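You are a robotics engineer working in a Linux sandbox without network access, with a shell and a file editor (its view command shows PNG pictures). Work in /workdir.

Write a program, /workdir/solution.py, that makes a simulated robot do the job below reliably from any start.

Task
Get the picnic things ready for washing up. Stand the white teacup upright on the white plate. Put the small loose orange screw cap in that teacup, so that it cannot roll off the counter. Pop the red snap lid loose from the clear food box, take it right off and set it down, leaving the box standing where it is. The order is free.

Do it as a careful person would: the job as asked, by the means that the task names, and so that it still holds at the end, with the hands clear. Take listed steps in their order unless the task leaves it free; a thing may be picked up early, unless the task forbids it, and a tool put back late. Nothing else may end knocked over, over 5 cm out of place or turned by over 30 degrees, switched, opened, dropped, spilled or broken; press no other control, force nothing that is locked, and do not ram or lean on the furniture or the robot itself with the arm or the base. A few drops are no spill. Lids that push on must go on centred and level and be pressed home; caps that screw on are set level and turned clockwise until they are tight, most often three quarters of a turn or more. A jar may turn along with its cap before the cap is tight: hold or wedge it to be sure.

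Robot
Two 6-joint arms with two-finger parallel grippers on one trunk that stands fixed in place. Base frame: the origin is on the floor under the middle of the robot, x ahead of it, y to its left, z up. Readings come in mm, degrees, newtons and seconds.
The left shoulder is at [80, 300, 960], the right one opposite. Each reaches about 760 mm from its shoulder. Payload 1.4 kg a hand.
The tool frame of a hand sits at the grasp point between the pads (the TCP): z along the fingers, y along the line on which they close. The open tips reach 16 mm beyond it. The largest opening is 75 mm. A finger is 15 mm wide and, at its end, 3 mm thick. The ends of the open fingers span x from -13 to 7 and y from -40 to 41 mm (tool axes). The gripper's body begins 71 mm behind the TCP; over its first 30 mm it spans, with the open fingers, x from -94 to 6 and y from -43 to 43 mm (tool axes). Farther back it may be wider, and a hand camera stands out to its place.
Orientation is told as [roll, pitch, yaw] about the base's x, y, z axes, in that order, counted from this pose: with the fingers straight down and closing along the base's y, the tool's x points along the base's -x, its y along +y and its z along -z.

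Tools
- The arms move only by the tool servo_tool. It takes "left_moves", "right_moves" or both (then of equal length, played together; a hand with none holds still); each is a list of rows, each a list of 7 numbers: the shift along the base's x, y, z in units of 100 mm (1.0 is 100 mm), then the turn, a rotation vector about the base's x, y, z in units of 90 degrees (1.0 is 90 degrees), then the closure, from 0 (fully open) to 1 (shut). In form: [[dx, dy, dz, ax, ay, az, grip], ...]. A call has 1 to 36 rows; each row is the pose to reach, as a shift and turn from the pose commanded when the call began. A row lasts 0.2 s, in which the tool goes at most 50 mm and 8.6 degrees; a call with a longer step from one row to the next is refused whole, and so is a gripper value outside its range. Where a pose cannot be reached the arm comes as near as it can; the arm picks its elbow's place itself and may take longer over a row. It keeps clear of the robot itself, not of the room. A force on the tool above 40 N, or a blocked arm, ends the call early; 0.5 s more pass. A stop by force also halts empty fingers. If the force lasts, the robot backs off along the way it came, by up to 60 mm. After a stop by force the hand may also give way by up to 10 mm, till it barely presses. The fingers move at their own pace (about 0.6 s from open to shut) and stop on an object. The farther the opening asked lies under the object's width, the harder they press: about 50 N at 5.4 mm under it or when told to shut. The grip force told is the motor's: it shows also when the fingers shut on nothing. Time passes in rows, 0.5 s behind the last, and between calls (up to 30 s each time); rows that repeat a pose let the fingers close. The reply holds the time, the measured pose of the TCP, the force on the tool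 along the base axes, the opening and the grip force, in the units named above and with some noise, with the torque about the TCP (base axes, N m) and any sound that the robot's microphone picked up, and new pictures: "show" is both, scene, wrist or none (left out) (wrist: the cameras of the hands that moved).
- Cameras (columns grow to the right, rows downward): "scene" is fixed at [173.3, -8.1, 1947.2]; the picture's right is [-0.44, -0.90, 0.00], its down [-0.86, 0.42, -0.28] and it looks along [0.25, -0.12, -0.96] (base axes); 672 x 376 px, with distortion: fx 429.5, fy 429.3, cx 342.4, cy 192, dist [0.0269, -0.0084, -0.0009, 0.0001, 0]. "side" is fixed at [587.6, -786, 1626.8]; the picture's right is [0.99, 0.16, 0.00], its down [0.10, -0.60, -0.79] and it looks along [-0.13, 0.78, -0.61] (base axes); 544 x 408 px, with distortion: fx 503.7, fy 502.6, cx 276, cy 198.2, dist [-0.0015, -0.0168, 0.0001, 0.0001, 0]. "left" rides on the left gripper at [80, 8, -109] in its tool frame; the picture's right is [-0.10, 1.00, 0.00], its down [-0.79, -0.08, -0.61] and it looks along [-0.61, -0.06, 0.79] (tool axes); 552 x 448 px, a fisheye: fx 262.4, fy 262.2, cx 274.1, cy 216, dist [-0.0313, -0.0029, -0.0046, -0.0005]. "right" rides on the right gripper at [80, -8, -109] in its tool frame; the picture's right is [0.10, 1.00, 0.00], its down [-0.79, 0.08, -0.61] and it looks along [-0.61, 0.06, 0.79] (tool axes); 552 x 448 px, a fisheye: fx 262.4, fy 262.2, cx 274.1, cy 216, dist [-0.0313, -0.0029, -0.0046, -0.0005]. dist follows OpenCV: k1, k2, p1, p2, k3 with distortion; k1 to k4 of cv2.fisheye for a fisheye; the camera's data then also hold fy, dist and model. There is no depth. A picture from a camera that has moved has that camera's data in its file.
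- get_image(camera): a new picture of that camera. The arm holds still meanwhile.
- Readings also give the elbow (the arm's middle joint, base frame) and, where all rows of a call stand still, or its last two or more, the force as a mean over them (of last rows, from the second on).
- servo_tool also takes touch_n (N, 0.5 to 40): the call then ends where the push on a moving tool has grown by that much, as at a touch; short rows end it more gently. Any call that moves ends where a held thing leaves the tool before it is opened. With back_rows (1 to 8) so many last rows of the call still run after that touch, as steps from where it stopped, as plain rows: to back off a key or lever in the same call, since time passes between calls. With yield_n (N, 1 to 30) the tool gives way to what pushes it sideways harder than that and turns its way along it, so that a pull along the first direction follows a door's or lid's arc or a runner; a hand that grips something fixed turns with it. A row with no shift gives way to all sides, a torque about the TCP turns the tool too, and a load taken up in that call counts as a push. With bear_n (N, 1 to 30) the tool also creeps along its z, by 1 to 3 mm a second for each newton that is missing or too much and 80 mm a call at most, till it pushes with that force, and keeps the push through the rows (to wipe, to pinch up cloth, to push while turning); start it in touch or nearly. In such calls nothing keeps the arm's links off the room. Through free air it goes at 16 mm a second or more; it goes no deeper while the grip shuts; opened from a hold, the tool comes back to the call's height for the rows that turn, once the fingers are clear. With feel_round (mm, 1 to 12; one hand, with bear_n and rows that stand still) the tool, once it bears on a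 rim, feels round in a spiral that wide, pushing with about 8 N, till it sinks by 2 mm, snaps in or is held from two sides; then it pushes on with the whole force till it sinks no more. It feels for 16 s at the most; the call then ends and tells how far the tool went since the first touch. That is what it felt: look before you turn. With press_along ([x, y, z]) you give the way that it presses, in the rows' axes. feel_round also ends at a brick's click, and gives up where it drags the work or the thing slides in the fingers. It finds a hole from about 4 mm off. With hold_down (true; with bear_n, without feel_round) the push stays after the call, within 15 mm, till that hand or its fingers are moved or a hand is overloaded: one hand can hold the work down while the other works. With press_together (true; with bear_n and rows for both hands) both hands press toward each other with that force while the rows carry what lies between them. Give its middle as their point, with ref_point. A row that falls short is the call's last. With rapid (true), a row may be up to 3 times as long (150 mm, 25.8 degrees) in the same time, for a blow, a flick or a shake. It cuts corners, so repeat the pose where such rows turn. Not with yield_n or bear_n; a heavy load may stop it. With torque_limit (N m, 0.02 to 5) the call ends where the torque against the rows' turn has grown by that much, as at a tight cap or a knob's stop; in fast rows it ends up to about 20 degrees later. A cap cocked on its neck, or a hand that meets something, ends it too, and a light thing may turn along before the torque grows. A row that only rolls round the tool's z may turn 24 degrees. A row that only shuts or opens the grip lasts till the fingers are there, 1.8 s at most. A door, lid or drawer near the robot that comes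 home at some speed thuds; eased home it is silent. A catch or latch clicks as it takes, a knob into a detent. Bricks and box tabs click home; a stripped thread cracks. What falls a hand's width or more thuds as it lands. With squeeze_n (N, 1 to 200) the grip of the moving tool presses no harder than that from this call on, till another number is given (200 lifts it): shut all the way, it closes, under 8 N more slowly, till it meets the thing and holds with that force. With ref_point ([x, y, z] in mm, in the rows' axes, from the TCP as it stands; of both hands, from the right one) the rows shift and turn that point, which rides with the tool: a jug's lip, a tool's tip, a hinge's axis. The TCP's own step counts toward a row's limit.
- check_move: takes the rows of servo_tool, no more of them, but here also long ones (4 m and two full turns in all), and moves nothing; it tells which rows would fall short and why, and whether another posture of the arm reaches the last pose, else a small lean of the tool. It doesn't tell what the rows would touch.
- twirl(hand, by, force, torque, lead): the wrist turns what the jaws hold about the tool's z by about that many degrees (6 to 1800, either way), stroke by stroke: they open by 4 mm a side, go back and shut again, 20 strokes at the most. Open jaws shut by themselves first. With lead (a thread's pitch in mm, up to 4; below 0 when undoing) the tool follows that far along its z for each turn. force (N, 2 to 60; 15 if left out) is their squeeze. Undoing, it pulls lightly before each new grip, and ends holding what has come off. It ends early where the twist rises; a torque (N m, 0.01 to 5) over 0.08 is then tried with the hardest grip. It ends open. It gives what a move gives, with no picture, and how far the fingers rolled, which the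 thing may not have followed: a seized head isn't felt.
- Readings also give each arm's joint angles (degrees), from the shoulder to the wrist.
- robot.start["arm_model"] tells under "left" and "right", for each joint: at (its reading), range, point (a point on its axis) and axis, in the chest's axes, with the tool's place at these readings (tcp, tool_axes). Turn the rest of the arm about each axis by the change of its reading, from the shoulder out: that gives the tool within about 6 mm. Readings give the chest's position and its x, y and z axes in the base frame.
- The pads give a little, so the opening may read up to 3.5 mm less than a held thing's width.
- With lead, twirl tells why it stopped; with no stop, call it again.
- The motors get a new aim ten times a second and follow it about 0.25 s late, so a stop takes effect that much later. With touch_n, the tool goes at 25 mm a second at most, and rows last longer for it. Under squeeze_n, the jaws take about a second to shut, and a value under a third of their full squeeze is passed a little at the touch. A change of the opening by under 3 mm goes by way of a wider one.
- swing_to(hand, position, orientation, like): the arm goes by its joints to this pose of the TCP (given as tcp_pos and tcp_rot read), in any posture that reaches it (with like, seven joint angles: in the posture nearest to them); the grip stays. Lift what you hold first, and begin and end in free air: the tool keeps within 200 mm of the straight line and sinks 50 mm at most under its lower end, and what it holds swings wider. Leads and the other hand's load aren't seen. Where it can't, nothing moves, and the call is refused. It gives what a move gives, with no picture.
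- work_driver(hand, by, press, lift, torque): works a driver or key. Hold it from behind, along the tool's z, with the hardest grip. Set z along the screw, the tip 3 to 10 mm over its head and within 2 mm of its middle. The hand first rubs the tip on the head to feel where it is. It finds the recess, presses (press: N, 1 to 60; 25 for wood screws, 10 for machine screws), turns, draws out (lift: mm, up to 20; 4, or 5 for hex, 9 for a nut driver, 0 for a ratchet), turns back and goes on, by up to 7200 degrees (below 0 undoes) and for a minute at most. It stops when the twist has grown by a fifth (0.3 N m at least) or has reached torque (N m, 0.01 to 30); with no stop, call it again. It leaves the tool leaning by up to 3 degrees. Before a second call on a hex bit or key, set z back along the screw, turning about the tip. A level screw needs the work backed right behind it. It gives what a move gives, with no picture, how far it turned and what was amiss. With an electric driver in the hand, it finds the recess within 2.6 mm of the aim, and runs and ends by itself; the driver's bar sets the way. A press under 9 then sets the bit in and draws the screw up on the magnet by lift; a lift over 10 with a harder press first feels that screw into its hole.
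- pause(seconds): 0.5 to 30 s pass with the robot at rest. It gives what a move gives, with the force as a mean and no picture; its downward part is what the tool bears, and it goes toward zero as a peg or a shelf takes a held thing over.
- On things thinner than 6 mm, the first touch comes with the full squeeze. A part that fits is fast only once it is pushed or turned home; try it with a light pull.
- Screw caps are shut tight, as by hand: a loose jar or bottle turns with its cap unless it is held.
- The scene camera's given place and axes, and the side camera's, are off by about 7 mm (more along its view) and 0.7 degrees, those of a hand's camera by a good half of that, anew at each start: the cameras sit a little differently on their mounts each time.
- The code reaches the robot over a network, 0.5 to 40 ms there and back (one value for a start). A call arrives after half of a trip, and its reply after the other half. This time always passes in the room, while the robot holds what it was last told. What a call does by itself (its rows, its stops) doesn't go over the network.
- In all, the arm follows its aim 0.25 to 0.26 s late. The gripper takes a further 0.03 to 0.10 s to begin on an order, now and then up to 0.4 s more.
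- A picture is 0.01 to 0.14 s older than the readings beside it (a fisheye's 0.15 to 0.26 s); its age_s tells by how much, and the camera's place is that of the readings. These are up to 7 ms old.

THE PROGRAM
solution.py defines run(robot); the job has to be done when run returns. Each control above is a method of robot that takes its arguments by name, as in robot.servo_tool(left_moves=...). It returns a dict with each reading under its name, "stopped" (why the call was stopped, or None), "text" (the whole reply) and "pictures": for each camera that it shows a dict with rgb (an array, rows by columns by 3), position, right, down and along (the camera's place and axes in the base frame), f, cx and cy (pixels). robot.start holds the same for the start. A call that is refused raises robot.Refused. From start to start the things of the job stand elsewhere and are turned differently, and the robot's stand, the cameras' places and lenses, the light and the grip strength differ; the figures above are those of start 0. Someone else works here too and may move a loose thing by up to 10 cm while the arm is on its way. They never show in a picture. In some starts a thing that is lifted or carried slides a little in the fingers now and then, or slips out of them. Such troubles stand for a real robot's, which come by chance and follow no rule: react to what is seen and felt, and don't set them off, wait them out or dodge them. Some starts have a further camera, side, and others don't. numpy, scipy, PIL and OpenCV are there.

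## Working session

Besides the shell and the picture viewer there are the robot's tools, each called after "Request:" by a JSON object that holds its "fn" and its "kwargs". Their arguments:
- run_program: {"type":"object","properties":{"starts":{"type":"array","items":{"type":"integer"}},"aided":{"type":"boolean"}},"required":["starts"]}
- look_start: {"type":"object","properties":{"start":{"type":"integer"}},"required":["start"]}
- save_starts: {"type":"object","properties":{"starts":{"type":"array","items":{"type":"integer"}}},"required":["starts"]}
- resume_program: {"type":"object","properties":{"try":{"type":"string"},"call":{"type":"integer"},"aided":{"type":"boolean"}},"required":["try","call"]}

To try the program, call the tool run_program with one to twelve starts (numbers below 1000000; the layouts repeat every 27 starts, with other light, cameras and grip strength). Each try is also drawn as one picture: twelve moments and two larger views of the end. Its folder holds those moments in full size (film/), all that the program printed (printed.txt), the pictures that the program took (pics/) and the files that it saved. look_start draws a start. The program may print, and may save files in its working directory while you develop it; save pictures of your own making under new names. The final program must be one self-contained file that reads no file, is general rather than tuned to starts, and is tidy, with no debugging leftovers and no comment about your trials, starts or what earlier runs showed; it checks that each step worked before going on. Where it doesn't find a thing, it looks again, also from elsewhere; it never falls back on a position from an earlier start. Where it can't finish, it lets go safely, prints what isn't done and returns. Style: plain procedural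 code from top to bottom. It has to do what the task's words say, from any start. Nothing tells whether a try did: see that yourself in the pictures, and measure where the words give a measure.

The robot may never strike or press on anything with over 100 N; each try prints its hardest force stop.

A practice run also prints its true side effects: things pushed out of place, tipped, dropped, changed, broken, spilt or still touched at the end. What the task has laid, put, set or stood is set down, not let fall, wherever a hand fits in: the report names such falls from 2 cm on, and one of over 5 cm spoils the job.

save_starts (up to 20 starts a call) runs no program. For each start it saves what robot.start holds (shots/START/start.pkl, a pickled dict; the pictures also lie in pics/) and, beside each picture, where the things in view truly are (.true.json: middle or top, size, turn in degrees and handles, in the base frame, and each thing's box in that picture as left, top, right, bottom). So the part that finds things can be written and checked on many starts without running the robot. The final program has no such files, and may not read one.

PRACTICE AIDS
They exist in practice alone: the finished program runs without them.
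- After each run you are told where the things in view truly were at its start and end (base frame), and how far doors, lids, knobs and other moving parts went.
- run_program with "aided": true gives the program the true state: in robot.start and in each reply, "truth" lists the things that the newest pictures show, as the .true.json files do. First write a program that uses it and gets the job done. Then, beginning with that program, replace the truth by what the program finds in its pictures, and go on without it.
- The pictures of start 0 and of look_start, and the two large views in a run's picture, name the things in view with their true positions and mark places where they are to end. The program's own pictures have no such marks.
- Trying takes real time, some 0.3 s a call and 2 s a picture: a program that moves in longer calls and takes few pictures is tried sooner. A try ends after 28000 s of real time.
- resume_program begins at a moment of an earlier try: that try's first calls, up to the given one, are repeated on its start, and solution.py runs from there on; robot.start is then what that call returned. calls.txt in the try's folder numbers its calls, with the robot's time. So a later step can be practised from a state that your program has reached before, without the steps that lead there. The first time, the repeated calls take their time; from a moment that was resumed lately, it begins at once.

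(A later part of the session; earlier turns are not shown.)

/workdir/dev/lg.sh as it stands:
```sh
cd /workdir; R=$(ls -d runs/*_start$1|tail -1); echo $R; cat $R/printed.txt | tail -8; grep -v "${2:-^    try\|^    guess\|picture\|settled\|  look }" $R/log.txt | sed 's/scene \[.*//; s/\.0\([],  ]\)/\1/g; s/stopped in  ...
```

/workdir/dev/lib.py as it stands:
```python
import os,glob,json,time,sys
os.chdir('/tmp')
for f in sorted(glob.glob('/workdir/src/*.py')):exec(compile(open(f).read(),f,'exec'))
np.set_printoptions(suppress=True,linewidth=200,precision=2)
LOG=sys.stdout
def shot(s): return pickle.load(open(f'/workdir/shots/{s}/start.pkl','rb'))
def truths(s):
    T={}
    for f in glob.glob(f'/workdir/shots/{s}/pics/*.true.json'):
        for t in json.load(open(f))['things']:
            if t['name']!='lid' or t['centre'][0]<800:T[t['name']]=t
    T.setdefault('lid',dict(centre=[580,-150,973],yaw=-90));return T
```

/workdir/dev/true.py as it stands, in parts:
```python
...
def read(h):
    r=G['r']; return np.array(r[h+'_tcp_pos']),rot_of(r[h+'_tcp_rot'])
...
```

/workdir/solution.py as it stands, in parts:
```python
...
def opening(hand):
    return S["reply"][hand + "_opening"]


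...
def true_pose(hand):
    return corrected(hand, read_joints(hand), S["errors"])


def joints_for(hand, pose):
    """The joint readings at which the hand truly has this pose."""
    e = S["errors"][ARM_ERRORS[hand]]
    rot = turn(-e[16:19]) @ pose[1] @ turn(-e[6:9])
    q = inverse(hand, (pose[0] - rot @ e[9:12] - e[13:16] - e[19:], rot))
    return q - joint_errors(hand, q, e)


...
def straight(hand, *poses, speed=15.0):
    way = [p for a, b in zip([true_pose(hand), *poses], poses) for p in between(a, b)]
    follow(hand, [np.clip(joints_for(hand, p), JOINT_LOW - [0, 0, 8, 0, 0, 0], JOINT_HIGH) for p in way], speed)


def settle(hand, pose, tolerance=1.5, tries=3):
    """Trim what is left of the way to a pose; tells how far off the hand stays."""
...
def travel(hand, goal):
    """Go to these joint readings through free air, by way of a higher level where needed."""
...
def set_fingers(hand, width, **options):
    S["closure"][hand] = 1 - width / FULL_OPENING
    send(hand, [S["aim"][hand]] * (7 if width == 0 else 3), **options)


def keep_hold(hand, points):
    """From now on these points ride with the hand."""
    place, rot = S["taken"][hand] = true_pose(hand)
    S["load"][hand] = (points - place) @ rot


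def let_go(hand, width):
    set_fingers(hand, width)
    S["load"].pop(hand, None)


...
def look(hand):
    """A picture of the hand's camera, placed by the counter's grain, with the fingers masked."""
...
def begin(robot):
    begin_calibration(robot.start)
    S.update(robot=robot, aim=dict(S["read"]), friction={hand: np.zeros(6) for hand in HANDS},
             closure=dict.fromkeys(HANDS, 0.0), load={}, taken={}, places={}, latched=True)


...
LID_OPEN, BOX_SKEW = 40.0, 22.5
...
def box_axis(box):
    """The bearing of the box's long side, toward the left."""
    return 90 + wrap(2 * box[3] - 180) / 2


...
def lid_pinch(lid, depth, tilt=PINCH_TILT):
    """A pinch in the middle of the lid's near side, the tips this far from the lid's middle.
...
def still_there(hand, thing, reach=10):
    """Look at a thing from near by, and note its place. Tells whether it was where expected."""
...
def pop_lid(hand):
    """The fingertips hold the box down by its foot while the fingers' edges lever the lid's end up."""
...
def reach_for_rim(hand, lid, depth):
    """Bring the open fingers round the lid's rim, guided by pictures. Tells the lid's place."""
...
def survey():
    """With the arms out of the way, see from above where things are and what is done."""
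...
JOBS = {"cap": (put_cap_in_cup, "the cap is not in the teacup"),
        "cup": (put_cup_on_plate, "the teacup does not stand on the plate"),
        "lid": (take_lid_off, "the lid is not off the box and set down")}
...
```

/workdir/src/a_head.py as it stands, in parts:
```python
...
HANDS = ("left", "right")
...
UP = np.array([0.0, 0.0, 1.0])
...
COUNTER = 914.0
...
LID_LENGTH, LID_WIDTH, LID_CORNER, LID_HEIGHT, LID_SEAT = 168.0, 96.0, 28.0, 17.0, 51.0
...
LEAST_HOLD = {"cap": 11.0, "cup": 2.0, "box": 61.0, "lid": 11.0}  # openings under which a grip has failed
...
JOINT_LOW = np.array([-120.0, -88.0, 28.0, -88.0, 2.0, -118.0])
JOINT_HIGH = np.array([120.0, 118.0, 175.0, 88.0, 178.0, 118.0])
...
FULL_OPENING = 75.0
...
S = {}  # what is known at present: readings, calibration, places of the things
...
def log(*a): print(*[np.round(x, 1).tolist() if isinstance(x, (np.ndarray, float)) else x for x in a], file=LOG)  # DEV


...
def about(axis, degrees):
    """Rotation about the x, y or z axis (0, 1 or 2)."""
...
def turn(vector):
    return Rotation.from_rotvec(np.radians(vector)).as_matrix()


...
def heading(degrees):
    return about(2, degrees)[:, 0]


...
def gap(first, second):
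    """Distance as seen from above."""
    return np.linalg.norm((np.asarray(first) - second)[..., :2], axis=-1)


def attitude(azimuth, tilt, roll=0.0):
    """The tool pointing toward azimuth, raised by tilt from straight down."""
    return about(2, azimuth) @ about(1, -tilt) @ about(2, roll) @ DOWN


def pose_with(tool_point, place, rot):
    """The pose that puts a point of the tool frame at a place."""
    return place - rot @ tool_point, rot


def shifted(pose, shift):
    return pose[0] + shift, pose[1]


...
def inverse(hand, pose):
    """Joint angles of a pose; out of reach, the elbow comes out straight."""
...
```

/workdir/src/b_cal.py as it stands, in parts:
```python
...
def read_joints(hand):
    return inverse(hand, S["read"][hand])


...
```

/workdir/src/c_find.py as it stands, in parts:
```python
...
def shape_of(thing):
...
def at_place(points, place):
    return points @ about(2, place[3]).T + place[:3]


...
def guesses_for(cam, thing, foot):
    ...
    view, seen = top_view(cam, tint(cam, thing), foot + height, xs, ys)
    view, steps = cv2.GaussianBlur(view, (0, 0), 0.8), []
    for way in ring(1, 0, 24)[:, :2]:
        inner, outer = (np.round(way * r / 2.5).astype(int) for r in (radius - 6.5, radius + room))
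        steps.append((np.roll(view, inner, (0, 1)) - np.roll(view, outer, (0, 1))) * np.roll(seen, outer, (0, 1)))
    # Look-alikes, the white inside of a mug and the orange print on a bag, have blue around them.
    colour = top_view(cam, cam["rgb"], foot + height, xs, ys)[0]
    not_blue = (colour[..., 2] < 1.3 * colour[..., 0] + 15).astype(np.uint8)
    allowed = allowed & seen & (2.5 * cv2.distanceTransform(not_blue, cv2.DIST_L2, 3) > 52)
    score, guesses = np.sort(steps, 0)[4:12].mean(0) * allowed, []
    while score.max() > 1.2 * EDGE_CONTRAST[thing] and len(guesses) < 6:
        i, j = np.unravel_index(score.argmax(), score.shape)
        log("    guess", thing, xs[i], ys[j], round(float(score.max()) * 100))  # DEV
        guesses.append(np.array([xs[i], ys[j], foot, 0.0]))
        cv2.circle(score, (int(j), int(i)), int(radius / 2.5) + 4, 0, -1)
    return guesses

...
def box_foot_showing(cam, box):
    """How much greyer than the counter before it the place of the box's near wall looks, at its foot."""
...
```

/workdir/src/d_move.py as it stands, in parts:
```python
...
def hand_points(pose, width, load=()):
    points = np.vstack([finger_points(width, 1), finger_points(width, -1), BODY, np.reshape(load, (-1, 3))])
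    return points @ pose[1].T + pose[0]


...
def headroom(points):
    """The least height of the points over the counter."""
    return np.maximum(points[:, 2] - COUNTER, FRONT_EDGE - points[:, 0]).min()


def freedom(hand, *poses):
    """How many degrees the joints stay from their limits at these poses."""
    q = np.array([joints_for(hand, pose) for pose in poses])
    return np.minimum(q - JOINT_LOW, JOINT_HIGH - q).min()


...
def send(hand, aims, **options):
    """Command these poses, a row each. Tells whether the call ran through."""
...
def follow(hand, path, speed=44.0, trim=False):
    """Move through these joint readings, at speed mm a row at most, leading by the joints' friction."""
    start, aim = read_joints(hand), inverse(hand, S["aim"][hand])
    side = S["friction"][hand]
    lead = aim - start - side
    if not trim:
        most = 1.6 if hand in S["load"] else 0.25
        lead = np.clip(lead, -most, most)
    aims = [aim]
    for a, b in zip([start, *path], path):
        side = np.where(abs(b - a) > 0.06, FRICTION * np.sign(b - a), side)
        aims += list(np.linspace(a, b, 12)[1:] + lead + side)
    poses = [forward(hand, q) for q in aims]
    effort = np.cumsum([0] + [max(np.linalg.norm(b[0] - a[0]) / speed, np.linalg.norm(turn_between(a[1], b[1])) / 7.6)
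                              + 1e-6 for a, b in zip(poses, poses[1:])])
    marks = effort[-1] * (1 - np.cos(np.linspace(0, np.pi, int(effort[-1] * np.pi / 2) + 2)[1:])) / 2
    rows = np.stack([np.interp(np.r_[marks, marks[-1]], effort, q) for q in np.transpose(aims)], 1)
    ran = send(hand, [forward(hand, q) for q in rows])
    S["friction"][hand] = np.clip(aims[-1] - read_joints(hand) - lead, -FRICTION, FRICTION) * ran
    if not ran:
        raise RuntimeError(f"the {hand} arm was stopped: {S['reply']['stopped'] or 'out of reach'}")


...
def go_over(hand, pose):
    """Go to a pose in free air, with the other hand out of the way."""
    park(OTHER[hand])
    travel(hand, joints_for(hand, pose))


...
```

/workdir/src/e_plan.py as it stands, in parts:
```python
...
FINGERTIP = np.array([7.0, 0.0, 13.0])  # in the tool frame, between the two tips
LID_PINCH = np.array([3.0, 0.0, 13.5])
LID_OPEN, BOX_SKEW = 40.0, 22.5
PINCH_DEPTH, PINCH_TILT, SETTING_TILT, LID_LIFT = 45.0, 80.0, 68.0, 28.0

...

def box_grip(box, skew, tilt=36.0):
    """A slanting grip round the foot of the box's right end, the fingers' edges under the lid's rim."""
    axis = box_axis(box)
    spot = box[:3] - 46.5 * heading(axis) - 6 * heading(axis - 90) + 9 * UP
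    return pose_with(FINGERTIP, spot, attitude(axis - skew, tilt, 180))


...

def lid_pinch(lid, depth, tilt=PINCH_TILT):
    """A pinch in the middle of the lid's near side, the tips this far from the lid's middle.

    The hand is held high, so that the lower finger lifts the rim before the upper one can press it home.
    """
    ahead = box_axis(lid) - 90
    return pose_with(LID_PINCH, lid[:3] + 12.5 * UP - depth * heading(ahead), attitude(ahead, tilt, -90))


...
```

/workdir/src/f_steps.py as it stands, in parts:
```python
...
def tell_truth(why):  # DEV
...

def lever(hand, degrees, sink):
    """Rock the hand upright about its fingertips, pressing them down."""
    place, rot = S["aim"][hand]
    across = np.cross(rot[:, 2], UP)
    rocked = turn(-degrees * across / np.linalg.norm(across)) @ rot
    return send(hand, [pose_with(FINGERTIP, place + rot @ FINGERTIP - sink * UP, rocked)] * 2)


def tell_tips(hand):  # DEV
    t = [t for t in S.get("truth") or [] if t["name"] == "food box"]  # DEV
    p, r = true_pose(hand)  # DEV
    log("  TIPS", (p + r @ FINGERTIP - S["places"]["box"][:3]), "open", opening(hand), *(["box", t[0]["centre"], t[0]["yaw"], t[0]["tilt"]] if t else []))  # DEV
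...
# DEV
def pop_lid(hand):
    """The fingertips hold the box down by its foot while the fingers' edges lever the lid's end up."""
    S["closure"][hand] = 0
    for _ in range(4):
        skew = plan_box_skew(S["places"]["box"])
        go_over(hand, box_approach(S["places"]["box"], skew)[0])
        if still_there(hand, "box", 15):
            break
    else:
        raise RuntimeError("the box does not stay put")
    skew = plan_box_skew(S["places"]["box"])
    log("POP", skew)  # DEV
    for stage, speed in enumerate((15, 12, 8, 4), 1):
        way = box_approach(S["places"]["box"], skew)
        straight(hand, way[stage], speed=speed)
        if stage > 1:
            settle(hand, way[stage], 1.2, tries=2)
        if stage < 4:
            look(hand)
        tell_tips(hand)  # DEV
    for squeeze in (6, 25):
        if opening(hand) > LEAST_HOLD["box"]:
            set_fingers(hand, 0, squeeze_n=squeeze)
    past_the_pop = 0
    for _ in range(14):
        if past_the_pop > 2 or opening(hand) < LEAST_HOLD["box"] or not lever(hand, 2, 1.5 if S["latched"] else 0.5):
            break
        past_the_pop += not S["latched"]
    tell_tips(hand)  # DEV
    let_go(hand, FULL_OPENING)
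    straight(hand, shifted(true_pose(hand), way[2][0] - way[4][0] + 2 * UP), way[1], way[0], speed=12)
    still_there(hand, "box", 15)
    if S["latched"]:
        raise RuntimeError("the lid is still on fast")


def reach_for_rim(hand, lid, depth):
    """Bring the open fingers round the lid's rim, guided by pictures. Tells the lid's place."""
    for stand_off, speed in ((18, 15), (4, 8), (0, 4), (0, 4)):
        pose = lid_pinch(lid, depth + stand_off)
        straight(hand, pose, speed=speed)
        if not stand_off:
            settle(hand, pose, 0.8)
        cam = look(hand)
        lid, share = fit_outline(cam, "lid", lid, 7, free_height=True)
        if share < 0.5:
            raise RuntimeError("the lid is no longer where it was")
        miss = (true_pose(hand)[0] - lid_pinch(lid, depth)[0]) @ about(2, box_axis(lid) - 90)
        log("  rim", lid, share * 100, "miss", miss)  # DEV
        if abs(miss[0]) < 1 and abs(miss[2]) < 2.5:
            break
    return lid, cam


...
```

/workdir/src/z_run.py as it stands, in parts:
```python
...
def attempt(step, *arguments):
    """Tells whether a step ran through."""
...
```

```bash
cd /workdir; sh dev/lg.sh 2 "^    try\|^    guess\|settled\|  look " 170| awk '/^POP/{f=1} f' | cut -c1-150; grep -c . runs/029_start2/log.txt
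```

```text
POP 22.5
      r t 86.3 [549.7, -250.5, 946.2] open 75 F [-0.5, -0.7, 2.2]  
    picture 15 right
  TIPS [-22.9, -86.9, 25.4] open 75 box [580, -150, 944] -90 0
      r t 88.6 [556.3, -231.7, 931.1] open 75 F [0.1, -1.3, 1.9]  
      r t 89.5 [556.6, -231.3, 929.4] open 75 F [-6, 0.7, -1.1]  
      r t 90.5 [557.8, -232.1, 930.1] open 75 F [-0.4, 0, 1.1]  
    picture 16 right
  TIPS [-14.9, -68.8, 9.5] open 75 box [580, -150, 944] -90 0
      r t 92.8 [566.5, -218.1, 930.2] open 75 F [3.1, -0.8, 1.6]  
      r t 93.8 [566.3, -217.9, 930.2] open 74.9 F [6, -2.7, 1.5]  
      r t 94.7 [565.4, -217.9, 929.8] open 74.9 F [6.1, -2.5, 2]  
    picture 17 right
  TIPS [-5, -56.1, 9.9] open 74.9 box [580, -150, 944] -90 0
      r t 97.2 [565.3, -208.9, 930] open 75 F [-4.9, 0.3, -0.3]  
      r t 98.1 [566.7, -209.5, 930.3] open 75 F [-5.6, 1.4, -0.1]  
  TIPS [-5.5, -46.4, 9.9] open 75 box [580, -150, 944] -90 0
      r t 100.3 [566.9, -209.4, 930.3] open 69.7 F [-0.1, 0, 2.1]  
      r t 102.2 [567, -209.4, 930.3] open 68.8 F [-4.3, 1.3, 1.1]  
      r t 103.1 [566.7, -208.5, 930.5] open 68.8 F [-5.6, 0.6, -0.1]  
      r t 104.1 [566.8, -208.2, 931] open 68.7 F [-5.8, 0.9, -0.8]  
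      r t 105 [567.2, -207.9, 931.1] open 68.7 F [-4.3, -0.5, 1.4]  
      r t 105.9 [568.1, -207.2, 932.7] open 68.7 F [-2.5, -2.4, 1]  
      r t 106.9 [568.4, -206.8, 932.6] open 68.6 F [-9.4, -0.4, -1.1]  heard: pop
      r t 107.8 [569.4, -204.8, 934] open 68.2 F [-6.6, -0.6, 0.8]  
      r t 109.2 [568.7, -205.7, 930.3] open 61.9 F [-0.3, -0.2, 1.5]  
  TIPS [-4, -44.2, 7.2] open 61.9 box [583, -141, 945] -91 2
      r t 110.5 [570.3, -206.4, 930.5] open 74.8 F [-0.6, -0.7, 0.7]  
      r t 115.1 [543.7, -263.8, 1001.3] open 74.8 F [-3.8, 1.4, -0.9]  
    picture 18 right
  check box [581.8, -141.5, 965, 89.4] off [4.6, 9.2, 0, -1] share 95
  TRUE check box [583, -141, 944] -91 0 lid [584, -141, 975] -91 0
   travel right lift 13 spare 6.6 to [22.4, -4.1, 135.1, -19.6, 68.5, -100]
      r t 120.4 [477, -147.6, 1061.7] open 40 F [1.2, -1, 3.8]  
      r t 121.9 [484.4, -143.9, 1019.4] open 40 F [-1.8, -0.4, 1.1]  
    picture 19 right
  check box [585.2, -141.8, 965, 88.9] off [3.4, -0.3, 0, -0.5] share 92
  TRUE check box [583, -141, 944] -91 0 lid [584, -141, 975] -91 0
      r t 124.2 [508.4, -142.8, 978.6] open 40 F [1, -0.7, 2.2]  
    picture 20 right
  rim [582.8, -140.8, 966.3, 89.1] 90.3 miss [-16.1, 0.6, -2.7]
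      r t 126.1 [521.4, -143.9, 979.1] open 40 F [-3.2, -0.1, 0.7]  
    picture 21 right
  rim [582.9, -141.2, 966.3, 89.4] 88.9 miss [-3, 0.2, -1.7]
      r t 128 [524.9, -142.9, 978.7] open 40 F [-4.5, -1, -0.1]  
      r t 128.9 [525.4, -144.1, 976.8] open 40 F [0.4, 0.8, -2.6]  
      r t 129.8 [524.7, -143.8, 979.6] open 40 F [3.7, 0.8, -4]  
      r t 130.8 [524.5, -143.9, 980.6] open 40 F [3.1, 0.9, -1.3]  
    picture 22 right
  rim [582.2, -140.4, 966.5, 89.6] 90.3 miss [0.8, -1.3, -0.7]
      r t 134.8 [524.3, -144.5, 982] open 16.3 F [2.3, 0.9, 1.7]  
      r t 136.8 [524.3, -144.4, 982.1] open 16 F [1.2, -0.3, 1]  
      r t 138.7 [522.5, -144.5, 988] open 16 F [0.4, -0.7, -3.6]  
    picture 23 right
  foot 42 58.3
  TRUE lifted box [581, -142, 945] -91 1 lid [582, -141, 980] -91 5
      r t 140.4 [523.7, -144.3, 998.4] open 16 F [0.1, 0, -4.1]  
  spot [460, -140, 914, 89.6] [30.5, -8.5, 158.4, -34.4, 62.3, -104.6]
      r t 145.1 [409.7, -142.3, 995.3] open 16 F [-1.9, -0.9, -0.5]  
    picture 24 right
  TRUE near box [462, -137, 950] -91 9 lid [468, -137, 983] -91 12
      r t 148.8 [416, -136.5, 987.7] open 16.2 F [-0.5, -0.3, 6.2]  
    picture 25 right
  TRUE down box [474, -133, 948] -91 4 lid [476, -134, 981] -91 8
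      r t 150.2 [414.3, -138.6, 975.3] open 26.4 F [0.2, 0.1, 5.1]  
      r t 154.7 [379.1, -144.6, 990.9] open 26.3 F [1.1, -0.7, -3.4]  
      r t 155.7 [379.1, -144.6, 991] open 26.3 F [-0.1, -0.4, -1.9]  
   travel right lift 4 spare 8.7 to [-42, 2, 91, 82, 90, 0]
      r t 160.2 [243.4, -468, 1041.3] open 26.3 F [-4.3, 4.4, -4.3]  
      r t 161.6 [244.9, -472.2, 1027.3] open 26.3 F [-2, 1.1, -2.2]  
    picture 26 scene
  survey plate [619.5, 89, 914, 0]
  cup on plate 19.88605 [631.5, 77, 923, 0]
  survey cup [631.5, 77, 923, 0]
  survey cap [644.9, 76.9, 923, 0]
  survey lid [489, -132.5, 918, 90.6]
  orange 576.0
  TRUE survey cup [637.8, 81.5, 951] 26 0 plate [620, 90, 924] -90 0 cap [644, 78, 935] 86 0 box [477, -134, 944] -90 0 lid [478, -134, 975] -90 0
STATE {'cap': True, 'cup': np.True_, 'lid': np.True_}
260
```

```bash
cd /workdir; python3 - <<'E'
p='src/a_head.py';s=open(p).read()
s=s.replace('''np.linalg.norm((np.asarray(first) - second)[..., :2], axis=-1)''','''np.linalg.norm(np.asarray(first)[..., :2] - np.asarray(second)[..., :2], axis=-1)''')
open(p,'w').write(s)
p='src/c_find.py';s=open(p).read()
s=s.replace('(2.5 * cv2.distanceTransform(not_blue, cv2.DIST_L2, 3) > 52)','(cv2.distanceTransform(not_blue, cv2.DIST_L2, 3) > 52 / 2.5)')
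open(p,'w').write(s)
E
cat > dev/x1.py <<'E'
def run(robot):
    begin(robot)
    S.update(done=dict.fromkeys(JOBS, False), lid_lifted=False, cup_passed=False)
    survey(); hand="right"; S["focus"]="box lid"
    pop_lid(hand)
    S["closure"][hand] = 1 - LID_OPEN / FULL_OPENING
    travel(hand, joints_for(hand, shifted(lid_pinch(S["places"]["box"] + [0, 0, LID_SEAT, 0], 85, 70), 40 * UP)))
    still_there(hand, "box", 15)
    lid = S["places"]["box"] + [0, 0, LID_SEAT + 2, 0]
    tr=lambda:[(t["centre"],t["tilt"]) for n in("food box","lid") for t in S["truth"] if t["name"]==n and t["centre"][0]<800]
    for depth in (50,49,48,47,46,45,44):
        lid, cam = reach_for_rim(hand, lid, depth)
        miss = (true_pose(hand)[0] - lid_pinch(lid, depth)[0]) @ about(2, box_axis(lid) - 90)
        box = np.r_[lid[:2], COUNTER, lid[3]]
        standing, grip, t0 = box_foot_showing(cam, box), true_pose(hand), tr()
        set_fingers(hand, 0, squeeze_n=12);o1=opening(hand)
        set_fingers(hand, 0, squeeze_n=30);o2=opening(hand)
        out=["DEPTH",round(depth-miss[0],1),"dz",round(miss[2],1),"open",o1,o2,"latched",S["latched"],t0]
        if o2>8:
            keep_hold(hand, at_place(shape_of("lid")[::4], lid + [0, 0, 4, 0]))
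            try:
                straight(hand, shifted(grip, 18 * UP), speed=6);settle(hand, shifted(grip, 18 * UP),3,2)
                sh=box_foot_showing(look(hand), box)
                out+=["->",tr(),"foot",round(standing*100),round(sh*100),opening(hand),"up",round(true_pose(hand)[0][2]-grip[0][2])]
                straight(hand, grip, speed=5);settle(hand,grip,1.5,2)
            except RuntimeError as e: out+=[str(e)[:80]]
        log(*out)
        let_go(hand, LID_OPEN)
        if S["latched"]:break
E
cat > dev/xb.sh <<'E'
cd /workdir; cat src/*.py dev/$1.py > solution.py; python3 -m py_compile solution.py; rm -rf __pycache__
E
sh dev/xb.sh x1
```

```text
(no output)
```

Request:
{"fn": "run_program", "kwargs": {"starts": [2,6], "aided": true}}

```text
start 2: the program ran to its end; ended at 62 s after 42 calls; force stops 0; side effects: none; picture: runs/030_start2/film.png
truly, at the start (base frame, mm): teacup middle [500.0, 328.0, 945.0], turned 72.0 degrees; side plate middle [620.0, 90.0, 924.0], turned -90.0 degrees; orange bottle cap middle [479.0, -137.0, 922.0], turned 24.0 degrees; food box middle [580.0, -150.0, 944.0], turned -90.0 degrees; blue snack bag middle [482.0, 706.0, 940.0], turned 166.0 degrees
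truly, at the end (base frame, mm): teacup middle [500.0, 328.0, 945.0], turned 72.0 degrees; side plate middle [620.0, 90.0, 924.0], turned -90.0 degrees; orange bottle cap middle [479.0, -137.0, 922.0], turned 24.0 degrees; food box middle [583.0, -148.0, 944.0], turned -91.0 degrees; lid middle [584.0, -148.0, 975.0], turned -91.0 degrees; kitchen scale tare button middle [694.0, -275.0, 933.0], slid to -0.0 (shut 0.0, open 2.0); kitchen scale middle [780.0, -220.0, 923.0], turned -90.0 degrees; kettle switch middle [783.0, 12.0, 952.0], turned to 0.0 degrees (shut 0.0, open 14.0); slice of bread middle [719.0, -420.0, 933.0]; bread board middle [720.0, -420.0, 920.0], turned -90.0 degrees; blue snack bag middle [482.0, 706.0, 940.0], turned 166.0 degrees; kettle middle [880.0, 37.0, 1028.0], turned -90.0 degrees; kettle base middle [880.0, 68.0, 925.0], turned -90.0 degrees; kettle lid middle [881.0, 65.0, 1129.0], turned to -0.0 degrees (shut 0.0, open 82.0); jar of rice middle [965.0, -150.0, 993.0], turned -90.0 degrees
truly, parts that move: kitchen scale tare button slides from 0 (shut) to 2 (open) mm: -0 at the start, -0 to -0 on the way, -0 at the end; kettle switch turns from 0 (shut) to 14 (open) degrees: 0 at the start, 0 to 0 on the way, 0 at the end; toaster cancel button slides from 0 (shut) to 2 (open) mm: -0 at the start, -0 to -0 on the way, -0 at the end; toaster browning dial turns from 0 (shut) to 250 (open) degrees: 100 at the start, 100 to 100 on the way, 100 at the end; kettle lid turns from 0 (shut) to 82 (open) degrees: -0 at the start, -0 to -0 on the way, -0 at the end

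start 6: the program ran to its end; ended at 91 s after 65 calls; force stops 0; side effects: none; picture: runs/030_start6/film.png
truly, at the start (base frame, mm): teacup middle [476.0, 152.0, 945.0], turned 160.0 degrees; side plate middle [639.0, -99.0, 924.0], turned 179.0 degrees; orange bottle cap middle [497.0, -252.0, 922.0], turned -13.0 degrees; food box middle [580.0, -300.0, 944.0], turned -90.0 degrees; blue snack bag middle [482.0, 556.0, 940.0], turned 166.0 degrees; lid middle [580.0, -300.0, 973.0], turned -90.0 degrees; towel drawer middle [629.0, 349.0, 783.0], slid to -0.0 (shut 0.0, open 450.0)
truly, at the end (base frame, mm): teacup middle [476.0, 152.0, 945.0], turned 160.0 degrees; side plate middle [639.0, -99.0, 924.0], turned 179.0 degrees; orange bottle cap middle [497.0, -252.0, 922.0], turned -13.0 degrees; food box middle [581.0, -278.0, 944.0], turned -75.0 degrees; lid middle [582.0, -278.0, 975.0], turned -75.0 degrees; kitchen scale tare button middle [694.0, -425.0, 933.0], slid to -0.0 (shut 0.0, open 2.0); blue snack bag middle [482.0, 556.0, 940.0], turned 166.0 degrees; kitchen scale middle [780.0, -370.0, 923.0], turned -90.0 degrees; kettle switch middle [783.0, -138.0, 952.0], turned to 0.0 degrees (shut 0.0, open 14.0); slice of bread middle [719.0, -570.0, 933.0]; bread board middle [720.0, -570.0, 920.0], turned -90.0 degrees; kettle middle [880.0, -113.0, 1028.0], turned -90.0 degrees; kettle base middle [880.0, -82.0, 925.0], turned -90.0 degrees; kettle lid middle [881.0, -85.0, 1129.0], turned to -0.0 degrees (shut 0.0, open 82.0); jar of rice middle [965.0, -300.0, 993.0], turned -90.0 degrees
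truly, parts that move: towel drawer slides from 0 (shut) to 450 (open) mm: -0 at the start, -0 to -0 on the way, -0 at the end; kitchen scale tare button slides from 0 (shut) to 2 (open) mm: -0 at the start, -0 to -0 on the way, -0 at the end; kettle switch turns from 0 (shut) to 14 (open) degrees: 0 at the start, 0 to 0 on the way, 0 at the end; toaster cancel button slides from 0 (shut) to 2 (open) mm: -0 at the start, -0 to -0 on the way, -0 at the end; kettle lid turns from 0 (shut) to 82 (open) degrees: -0 at the start, -0 to -0 on the way, -0 at the end
```

```bash
cd /workdir; for s in 2 6; do grep "DEPTH\|heard\|POP\|TROUB" runs/030_start$s/log.txt | sed 's/\.0\([],  ]\)/\1/g'; echo; done
```

```text
POP 22.5
      r t 33.4 [572.6, -212.1, 932.6] open 71.7 F [-4.6, 0.8, 0.3]  heard: pop
      r t 58.8 [519.4, -153.8, 984.7] open 0.2 F [1, -0.3, -2.6]  heard: snap
DEPTH 50.6 dz -0.3 open 0.2 0.2 latched True [([580, -149, 944], 0), ([580, -148, 975], 0)]

POP 23.5
      r t 36.4 [578.5, -351.6, 931.2] open 70.5 F [5.8, -3.6, 5.4]  heard: pop
DEPTH 50.3 dz -0 open 0 0 latched False [([576, -279, 944], 0), ([576, -279, 975], 0)]
DEPTH 48.4 dz -0.1 open 0.1 0.1 latched False [([576, -279, 944], 0), ([577, -279, 975], 0)]
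      r t 88.1 [524.3, -295.6, 983.4] open 0 F [-1.7, 0, 0.7]  heard: snap
DEPTH 48.6 dz -0.7 open 0 0 latched True [([577, -279, 944], 0), ([578, -279, 975], 0)]
```

```bash
cd /workdir; for r in 029_start16 030_start6; do grep -v "^    try\|^    guess\|settled\|  look " runs/$r/log.txt | sed 's/\.0\([],  ]\)/\1/g' | awk '/^POP/{f++} f==1' | awk '/TIPS/{n++} n>=3' | head -27| cut -c1-130; echo; done
```

```text
  TIPS [-7.7, -56.4, 12.1] open 74.7 box [580, -350, 944] -90 0
      r t 188.7 [557.4, -414, 930.6] open 74.7 F [-1, -0.3, 0.7]  
      r t 189.7 [557.4, -413.2, 930.2] open 74.7 F [-3.1, 1.3, 0.4]  
  TIPS [-6.4, -45.8, 9.8] open 74.7 box [580, -349, 944] -90 0
      r t 192.2 [558.4, -413.4, 930.1] open 68.9 F [-7, 4, -0.2]  
      r t 194.1 [558.6, -412.8, 930.4] open 68.5 F [-4, 1.3, -0.5]  
      r t 195.1 [559.3, -411.9, 930.4] open 68.5 F [-4.7, 0.3, -0.7]  
      r t 196 [559.4, -411.1, 930.4] open 68.4 F [-11.5, 7, 0.2]  
      r t 196.9 [562.3, -411, 931.6] open 68.3 F [5.4, -3.4, 3.2]  
      r t 198.4 [567, -411.5, 932.7] open 67.8 F [0.4, -1.4, 1.5]  heard: pop
      r t 199.9 [575.3, -415.3, 933.7] open 65.3 F [-11.5, 7.9, -2.5]  
      r t 201.3 [580.5, -417.2, 934.5] open 63.5 F [-5.8, 3, -0.7]  
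  TIPS [16.9, -51.3, 12] open 63.5 box [599, -348, 949] -90 6
      r t 202.7 [579, -417.3, 934.8] open 74.8 F [7.6, -3.5, 4.1]  heard: snap
      r t 207.2 [527.7, -464.6, 1000.9] open 75 F [8.1, -6.2, 2.2]  
      r t 208.2 [527.6, -464.9, 1000.6] open 75 F [1.8, -0.5, -0.5]  
    picture 38 right
  check box [569.3, -355.3, 965, 90.1] off [0, 0, 0, 0] share 0
  TRUE check box [602, -347, 944] -88 0 lid [603, -347, 973] -88 0
  REFOUND box [593.5, -352.5, 914, 92]
TROUBLE the lid is still on fast
   travel right lift 0 spare 9.7 to [-42, 2, 91, 82, 90, 0]
      r t 213.5 [239.6, -461.6, 1025.7] open 75 F [2.3, -1.4, 1.7]  
      r t 214.4 [238.5, -461.6, 1026.1] open 75 F [2.3, -2.2, 2.1]  
    picture 39 scene
  survey plate [613.3, -113.9, 914, 0]
  cup on plate 21.918001 [641.3, -85.9, 923, 0]

  TIPS [-7.2, -54.5, 10.7] open 74.6 box [580, -300, 944] -90 0
      r t 24.5 [576.2, -364.2, 931] open 74.6 F [5.4, -5.4, 2.6]  
      r t 25.5 [579.1, -350.8, 931.3] open 74.6 F [-5.3, 1.6, -0.2]  
      r t 26.6 [579.1, -351.6, 930.9] open 74.6 F [-5.9, 3.3, 0.7]  
  TIPS [-4.2, -39.7, 10.6] open 74.6 box [579, -297, 944] -89 0
      r t 28.7 [579, -350.9, 931.1] open 73 F [0.2, -0.6, 2.1]  
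      r t 30.7 [579.1, -350.8, 931.1] open 72.1 F [0.6, 0.3, 1.7]  
      r t 31.6 [579.1, -350.1, 931.2] open 72.1 F [-2.3, 0.8, 0.4]  
      r t 32.5 [579.2, -351.1, 931.4] open 72.1 F [-2.8, 1.5, 1.5]  
      r t 33.5 [579.3, -350.9, 931.5] open 72.1 F [6.8, -3.6, 4.7]  
      r t 34.9 [579.3, -350.9, 931.4] open 71.6 F [-2.4, -0.1, 2.6]  
      r t 36.4 [578.5, -351.6, 931.2] open 70.5 F [5.8, -3.6, 5.4]  heard: pop
      r t 37.6 [578, -348.8, 931.9] open 54.8 F [6.2, -2.7, 1.2] stopped in row 2 (right hand): the held thing left the tool; the 
  TIPS [-5.6, -38, 9.6] open 54.8 box [577, -280, 944] -76 0
      r t 38.9 [578, -349, 933.7] open 74.5 F [-2.4, 1, 0.1]  
      r t 43.1 [552.8, -409.8, 1004.1] open 74.5 F [5.1, -2.8, 1.4]  
    picture 6 right
  check box [584.4, -277.8, 965, 104.1] off [-3.9, 21.7, 0, 13.1] share 88
  TRUE check box [576, -279, 944] -76 0 lid [576, -279, 975] -76 0
  REFOUND box [584.4, -277.8, 914, 104.2]
   travel right lift 8 spare 3.4 to [-17.3, -2.3, 133.7, -17.9, 119.9, -76.8]
      r t 48 [488.9, -307.5, 1022.9] open 39.6 F [2.3, -1, 2.1]  
      r t 49 [489.5, -308, 1020.6] open 39.6 F [-0.5, -1, 2.5]  
    picture 7 right
  check box [586.5, -277.9, 965, 104.1] off [2.1, -0.2, 0, -0.1] share 78
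  TRUE check box [576, -279, 944] -76 0 lid [576, -279, 975] -76 0
      r t 50.9 [506.9, -303.1, 977.7] open 39.6 F [0.4, -0.6, 1.9]  
```

```bash
cd /workdir; cat > dev/t24.py <<'E'
exec(open('/workdir/dev/view.py').read().split("if __name__")[0])
st=shot(16);print([j['range'] for j in st['arm_model']['right']['joints']] if 'joints' in st['arm_model']['right'] else st['arm_model']['right'])
S.update(errors=np.zeros(50),slack={h:np.zeros(6) for h in HANDS},places={})
for y in (-300,-350):
  box=np.array([580,y,914,90.])
  for sk in (22.5,25,28,31):
    for lean in (0,3,6):
        out=[]
        for ti in (37,31,25):
            p=box_grip(box,sk,ti);tip=p[0]+p[1]@FINGERTIP
            p=pose_with(FINGERTIP,tip,turn(-lean*heading(90-sk))@p[1]);out.append(joints_for('right',p)[[2,3]].round())
            if ti==37:hr=headroom(hand_points(p,75));lz=p[1][:,2]
        print(y,sk,lean,*out,round(hr,1),lz)
E
python3 dev/t24.py; grep -n "travel right" runs/029_start16/log.txt | sed -n '24,30p' | cut -c1-120
```

```text
{'at': [-36.19, 1.29, 0.0, 90.7, 87.32, 89.73, -35.95], 'range': [[-148.0, 173.0], [-88.0, 118.0], [0.0, 0.0], [2.0, 175.0], [-88.0, 88.0], [2.0, 178.0], [-118.0, 118.0]], 'point': [[60.0, -300.0, -40.9], [76.2, -311.8, 0.0], [76.2, -311.8, 0.0], [81.0, -315.3, 263.9], [280.3, -461.1, 315.4], [312.9, -485.0, 241.9], [281.4, -461.8, 206.1]], 'axis': [[0.0, 0.0, 1.0], [0.5904, 0.8071, 0.0], [0.0, 0.0, 0.0], [0.5904, 0.8071, 0.0], [0.5904, 0.8071, 0.0], [-0.807, 0.5904, -0.0121], [0.0125, -0.0034, -0.9999]], 'slides': [False, False, False, False, False, False, False], 'tcp': [239.1, -462.0, 74.6], 'tool_axes': [[-0.9999, 0.0041, -0.0125], [0.0041, 1.0, -0.0034], [0.0125, -0.0034, -0.9999]]}
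-300 22.5 0 [47. 76.] [43. 79.] [39. 82.] 4.0 [ 0.23  0.56 -0.8 ]
-300 22.5 3 [53. 70.] [51. 72.] [48. 75.] 1.9 [ 0.27  0.54 -0.8 ]
-300 22.5 6 [59. 65.] [58. 66.] [56. 68.] -0.1 [ 0.31  0.52 -0.79]
-300 25 0 [53. 72.] [49. 75.] [45. 78.] 4.0 [ 0.25  0.55 -0.8 ]
-300 25 3 [59. 66.] [56. 69.] [53. 72.] 1.9 [ 0.29  0.53 -0.8 ]
-300 25 6 [64. 61.] [62. 63.] [59. 66.] -0.1 [ 0.33  0.51 -0.79]
-300 28 0 [59. 67.] [55. 70.] [51. 74.] 4.0 [ 0.28  0.53 -0.8 ]
-300 28 3 [64. 61.] [61. 64.] [58. 68.] 1.9 [ 0.32  0.51 -0.8 ]
-300 28 6 [69. 56.] [67. 59.] [63. 62.] -0.1 [ 0.36  0.49 -0.79]
-300 31 0 [65. 62.] [61. 66.] [56. 71.] 4.0 [ 0.31  0.52 -0.8 ]
-300 31 3 [69. 57.] [66. 61.] [62. 65.] 1.9 [ 0.35  0.49 -0.8 ]
-300 31 6 [74. 52.] [71. 55.] [67. 59.] -0.1 [ 0.38  0.47 -0.79]
-350 22.5 0 [14. 96.] [14. 97.] [14. 97.] 4.0 [ 0.23  0.56 -0.8 ]
-350 22.5 3 [31. 85.] [29. 86.] [26. 88.] 1.9 [ 0.27  0.54 -0.8 ]
-350 22.5 6 [42. 77.] [41. 77.] [40. 78.] -0.1 [ 0.31  0.52 -0.79]
-350 25 0 [30. 87.] [24. 90.] [14. 96.] 4.0 [ 0.25  0.55 -0.8 ]
-350 25 3 [41. 78.] [39. 80.] [36. 82.] 1.9 [ 0.29  0.53 -0.8 ]
-350 25 6 [49. 72.] [48. 73.] [46. 74.] -0.1 [ 0.33  0.51 -0.79]
-350 28 0 [42. 79.] [38. 82.] [32. 86.] 4.0 [ 0.28  0.53 -0.8 ]
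-350 28 3 [49. 72.] [47. 74.] [43. 77.] 1.9 [ 0.32  0.51 -0.8 ]
-350 28 6 [56. 66.] [54. 68.] [52. 70.] -0.1 [ 0.36  0.49 -0.79]
-350 31 0 [50. 72.] [46. 76.] [41. 80.] 4.0 [ 0.31  0.52 -0.8 ]
-350 31 3 [56. 67.] [53. 69.] [49. 73.] 1.9 [ 0.35  0.49 -0.8 ]
-350 31 6 [62. 61.] [59. 64.] [57. 66.] -0.1 [ 0.38  0.47 -0.79]
361:   travel right lift 0 spare 3.0 to [19.4, 51.1, 37.5, 29.1, 80.6, -15.7]
370:   travel right lift 0 spare 3.0 to [16.5, 50.5, 38.8, 27.8, 91.2, -9.3]
380:   travel right lift 4 spare 3.0 to [-42.0, 2.0, 91.0, 82.0, 90.0, 0.0]
401:   travel right lift 0 spare 2.8 to [-35.7, 47.4, 43.5, 81.8, 128.0, -96.0]
450:   travel right lift 0 spare 9.7 to [-42.0, 2.0, 91.0, 82.0, 90.0, 0.0]
473:   travel right lift 0 spare 3.0 to [-33.5, 47.5, 42.9, 78.8, 126.7, -101.2]
524:   travel right lift 0 spare 20.3 to [-42.0, 2.0, 91.0, 82.0, 90.0, 0.0]
```

```bash
cd /workdir; python3 - <<'E'
p='src/e_plan.py';s=open(p).read()
a=s.index('def box_grip');b=s.index('def lid_pinch')
s=s[:a]+'''def box_grip(box, skew, lean, tilt=36.0):
    """A slanting grip round the foot of the box's right end, the fingers' edges under the lid's rim."""
    axis = box_axis(box)
    spot = box[:3] - 46.5 * heading(axis) - 6 * heading(axis - 90) + (9 + 0.5 * lean) * UP
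    return pose_with(FINGERTIP, spot, turn(-lean * heading(axis - skew)) @ attitude(axis - skew, tilt, 180))


def box_approach(box):
    """The poses that lead to that grip. Skew and lean are as good as the wrist's range allows."""
    def cost(option):
        free = freedom("right", box_grip(box, *option), box_grip(box, *option, 24))
        return abs(option[0] - BOX_SKEW) + 0.8 * option[1] + 4 * max(0, 6 - free)
    skew, lean = min(((BOX_SKEW + more, lean) for more in range(-6, 10) for lean in range(7)), key=cost)
    ahead, way = heading(box_axis(box) - skew), []
    for back, height, more in ((62, 80, 24), (45, 15, 8), (25, 0, 3), (8, 0, 0), (0, 0, 0)):
        poses = [shifted(box_grip(box, skew + s, lean), height * UP - back * ahead) for s in np.linspace(0, more, 7)]
        way.append(max(poses, key=lambda pose: min(freedom("right", pose), 6)))
    log("  way", skew, lean, cost((skew, lean)))  # DEV
    return way


'''+s[b:]
s=s.replace('''    The hand is held high, so that the lower finger lifts the rim before the upper one can press it home.
''','''    The hand is held high: the lower finger lifts the rim to the upper one, which so cannot press it home.
''').replace('lid[:3] + 12.5 * UP','lid[:3] + (LID_HEIGHT / 2 + RIM_RISE) * UP')
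s=s.replace('LID_OPEN, BOX_SKEW = 40.0, 22.5','LID_OPEN, RIM_RISE, BOX_SKEW = 50.0, 10.5, 22.5')
s=s.replace('PINCH_DEPTH, PINCH_TILT, SETTING_TILT, LID_LIFT = 45.0, 80.0, 68.0, 28.0','PINCH_DEPTH, PINCH_TILT, SETTING_TILT, LID_LIFT = 45.0, 82.0, 68.0, 26.0')
open(p,'w').write(s)

p='src/f_steps.py';s=open(p).read()
a=s.index('def lever');b=s.index('def tell_tips')
s=s[:a]+'''def lever(hand, degrees, sink, **options):
    """Rock the hand upright about its fingertips, pressing them down. Tells whether it could."""
    place, rot = S["aim"][hand]
    rocked = pose_with(FINGERTIP, place + rot @ FINGERTIP - sink * UP, rot @ about(1, degrees))
    q = inverse(hand, rocked)
    log("    lever", q)  # DEV
    return (q > JOINT_LOW - 1).all() and (q < JOINT_HIGH).all() and send(hand, [rocked] * 2, **options)


'''+s[b:]
a=s.index('def pop_lid');b=s.index('def reach_for_rim')
s=s[:a]+'''def pop_lid(hand):
    """The fingertips hold the box down by its foot while the fingers' edges lever the lid's end up."""
    S["closure"][hand] = 0
    for _ in range(4):
        go_over(hand, box_approach(S["places"]["box"])[0])
        if still_there(hand, "box", 15):
            break
    else:
        raise RuntimeError("the box does not stay put")
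    way = box_approach(S["places"]["box"])
    log("POP")  # DEV
    for stage, speed in enumerate((15, 12, 8, 4), 1):
        straight(hand, way[stage], speed=speed)
        if stage > 2:
            settle(hand, way[stage], 1.5, tries=2)
        if stage < 4:
            look(hand)
    tell_tips(hand)  # DEV
    for squeeze in (6, 25):
        if opening(hand) > LEAST_HOLD["box"]:
            set_fingers(hand, 0, squeeze_n=squeeze)
    steps = 0
    while S["latched"] and steps < 12 and opening(hand) > LEAST_HOLD["box"] and lever(hand, 2, 1.5):
        steps += 1
    look(hand)  # DEV
    log("  POPPED", steps, S["latched"], opening(hand))  # DEV
    tell_truth("popped")  # DEV
    if not S["latched"]:
        set_fingers(hand, 0, squeeze_n=8)
        lever(hand, 3, -0.75 * steps)
        look(hand)  # DEV
        tell_truth("extra")  # DEV
    let_go(hand, FULL_OPENING)
    straight(hand, shifted(true_pose(hand), way[2][0] - way[4][0] + 2 * UP), way[1], way[0], speed=12)
    still_there(hand, "box", 15)
    if S["latched"]:
        raise RuntimeError("the lid is still on fast")


'''+s[b:]
open(p,'w').write(s)
p='src/d_move.py';s=open(p).read()
s=s.replace('''    S["friction"][hand] = np.clip(''','''    print(hand, *np.round(np.r_[start, aim, path[-1], aims[-1], read_joints(hand), side, lead], 3), int(trim), int(hand in S["load"]), speed, file=open("joints.txt", "a"))  # DEV
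    S["friction"][hand] = np.clip(''')
open(p,'w').write(s)
E
cat > dev/x1.py <<'E'
def run(robot):
    begin(robot)
    S.update(done=dict.fromkeys(JOBS, False), lid_lifted=False, cup_passed=False)
    survey(); hand="right"; S["focus"]="box lid"
    if not attempt(pop_lid,hand):return
    S["closure"][hand] = 1 - LID_OPEN / FULL_OPENING
    travel(hand, joints_for(hand, shifted(lid_pinch(S["places"]["box"] + [0, 0, LID_SEAT, 0], 85, 70), 35 * UP)))
    still_there(hand, "box", 15)
    lid = S["places"]["box"] + [0, 0, LID_SEAT + 2, 0]
    tr=lambda:[(t["centre"],t["tilt"]) for n in("food box","lid") for t in S["truth"] if t["name"]==n and t["centre"][0]<800]
    for depth in (47.5,46.5,45.5,44.5,43.5,42.5):
        lid, cam = reach_for_rim(hand, lid, depth)
        miss = (true_pose(hand)[0] - lid_pinch(lid, depth)[0]) @ about(2, box_axis(lid) - 90)
        box = np.r_[lid[:2], COUNTER, lid[3]]
        standing, grip, t0 = box_foot_showing(cam, box), true_pose(hand), tr()
        set_fingers(hand, 22, squeeze_n=8)
        sh=box_foot_showing(look(hand), box)
        log("DEPTH",round(depth-miss[0],1),"dz",round(miss[2],1),"pic",S["shots"],"latched",S["latched"],t0,"->",tr(),"foot",round(standing*100),round(sh*100),opening(hand))
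        let_go(hand, LID_OPEN)
        if S["latched"]:break
E
python3 - <<'E'
exec(open('/workdir/dev/lib.py').read())
r=attitude(67,36,180);print((r@about(1,2))[:,2],attitude(67,34,180)[:,2],attitude(67,38,180)[:,2])
E
sh dev/xb.sh x1
```

```text
[ 0.24  0.57 -0.79] [ 0.22  0.51 -0.83] [ 0.24  0.57 -0.79]
```

```bash
cd /workdir; sed -i 's/rot @ about(1, degrees))/rot @ about(1, -degrees))/' src/f_steps.py; echo '    look_from_above()' >> dev/x1.py; sh dev/xb.sh x1
```

```text
(no output)
```

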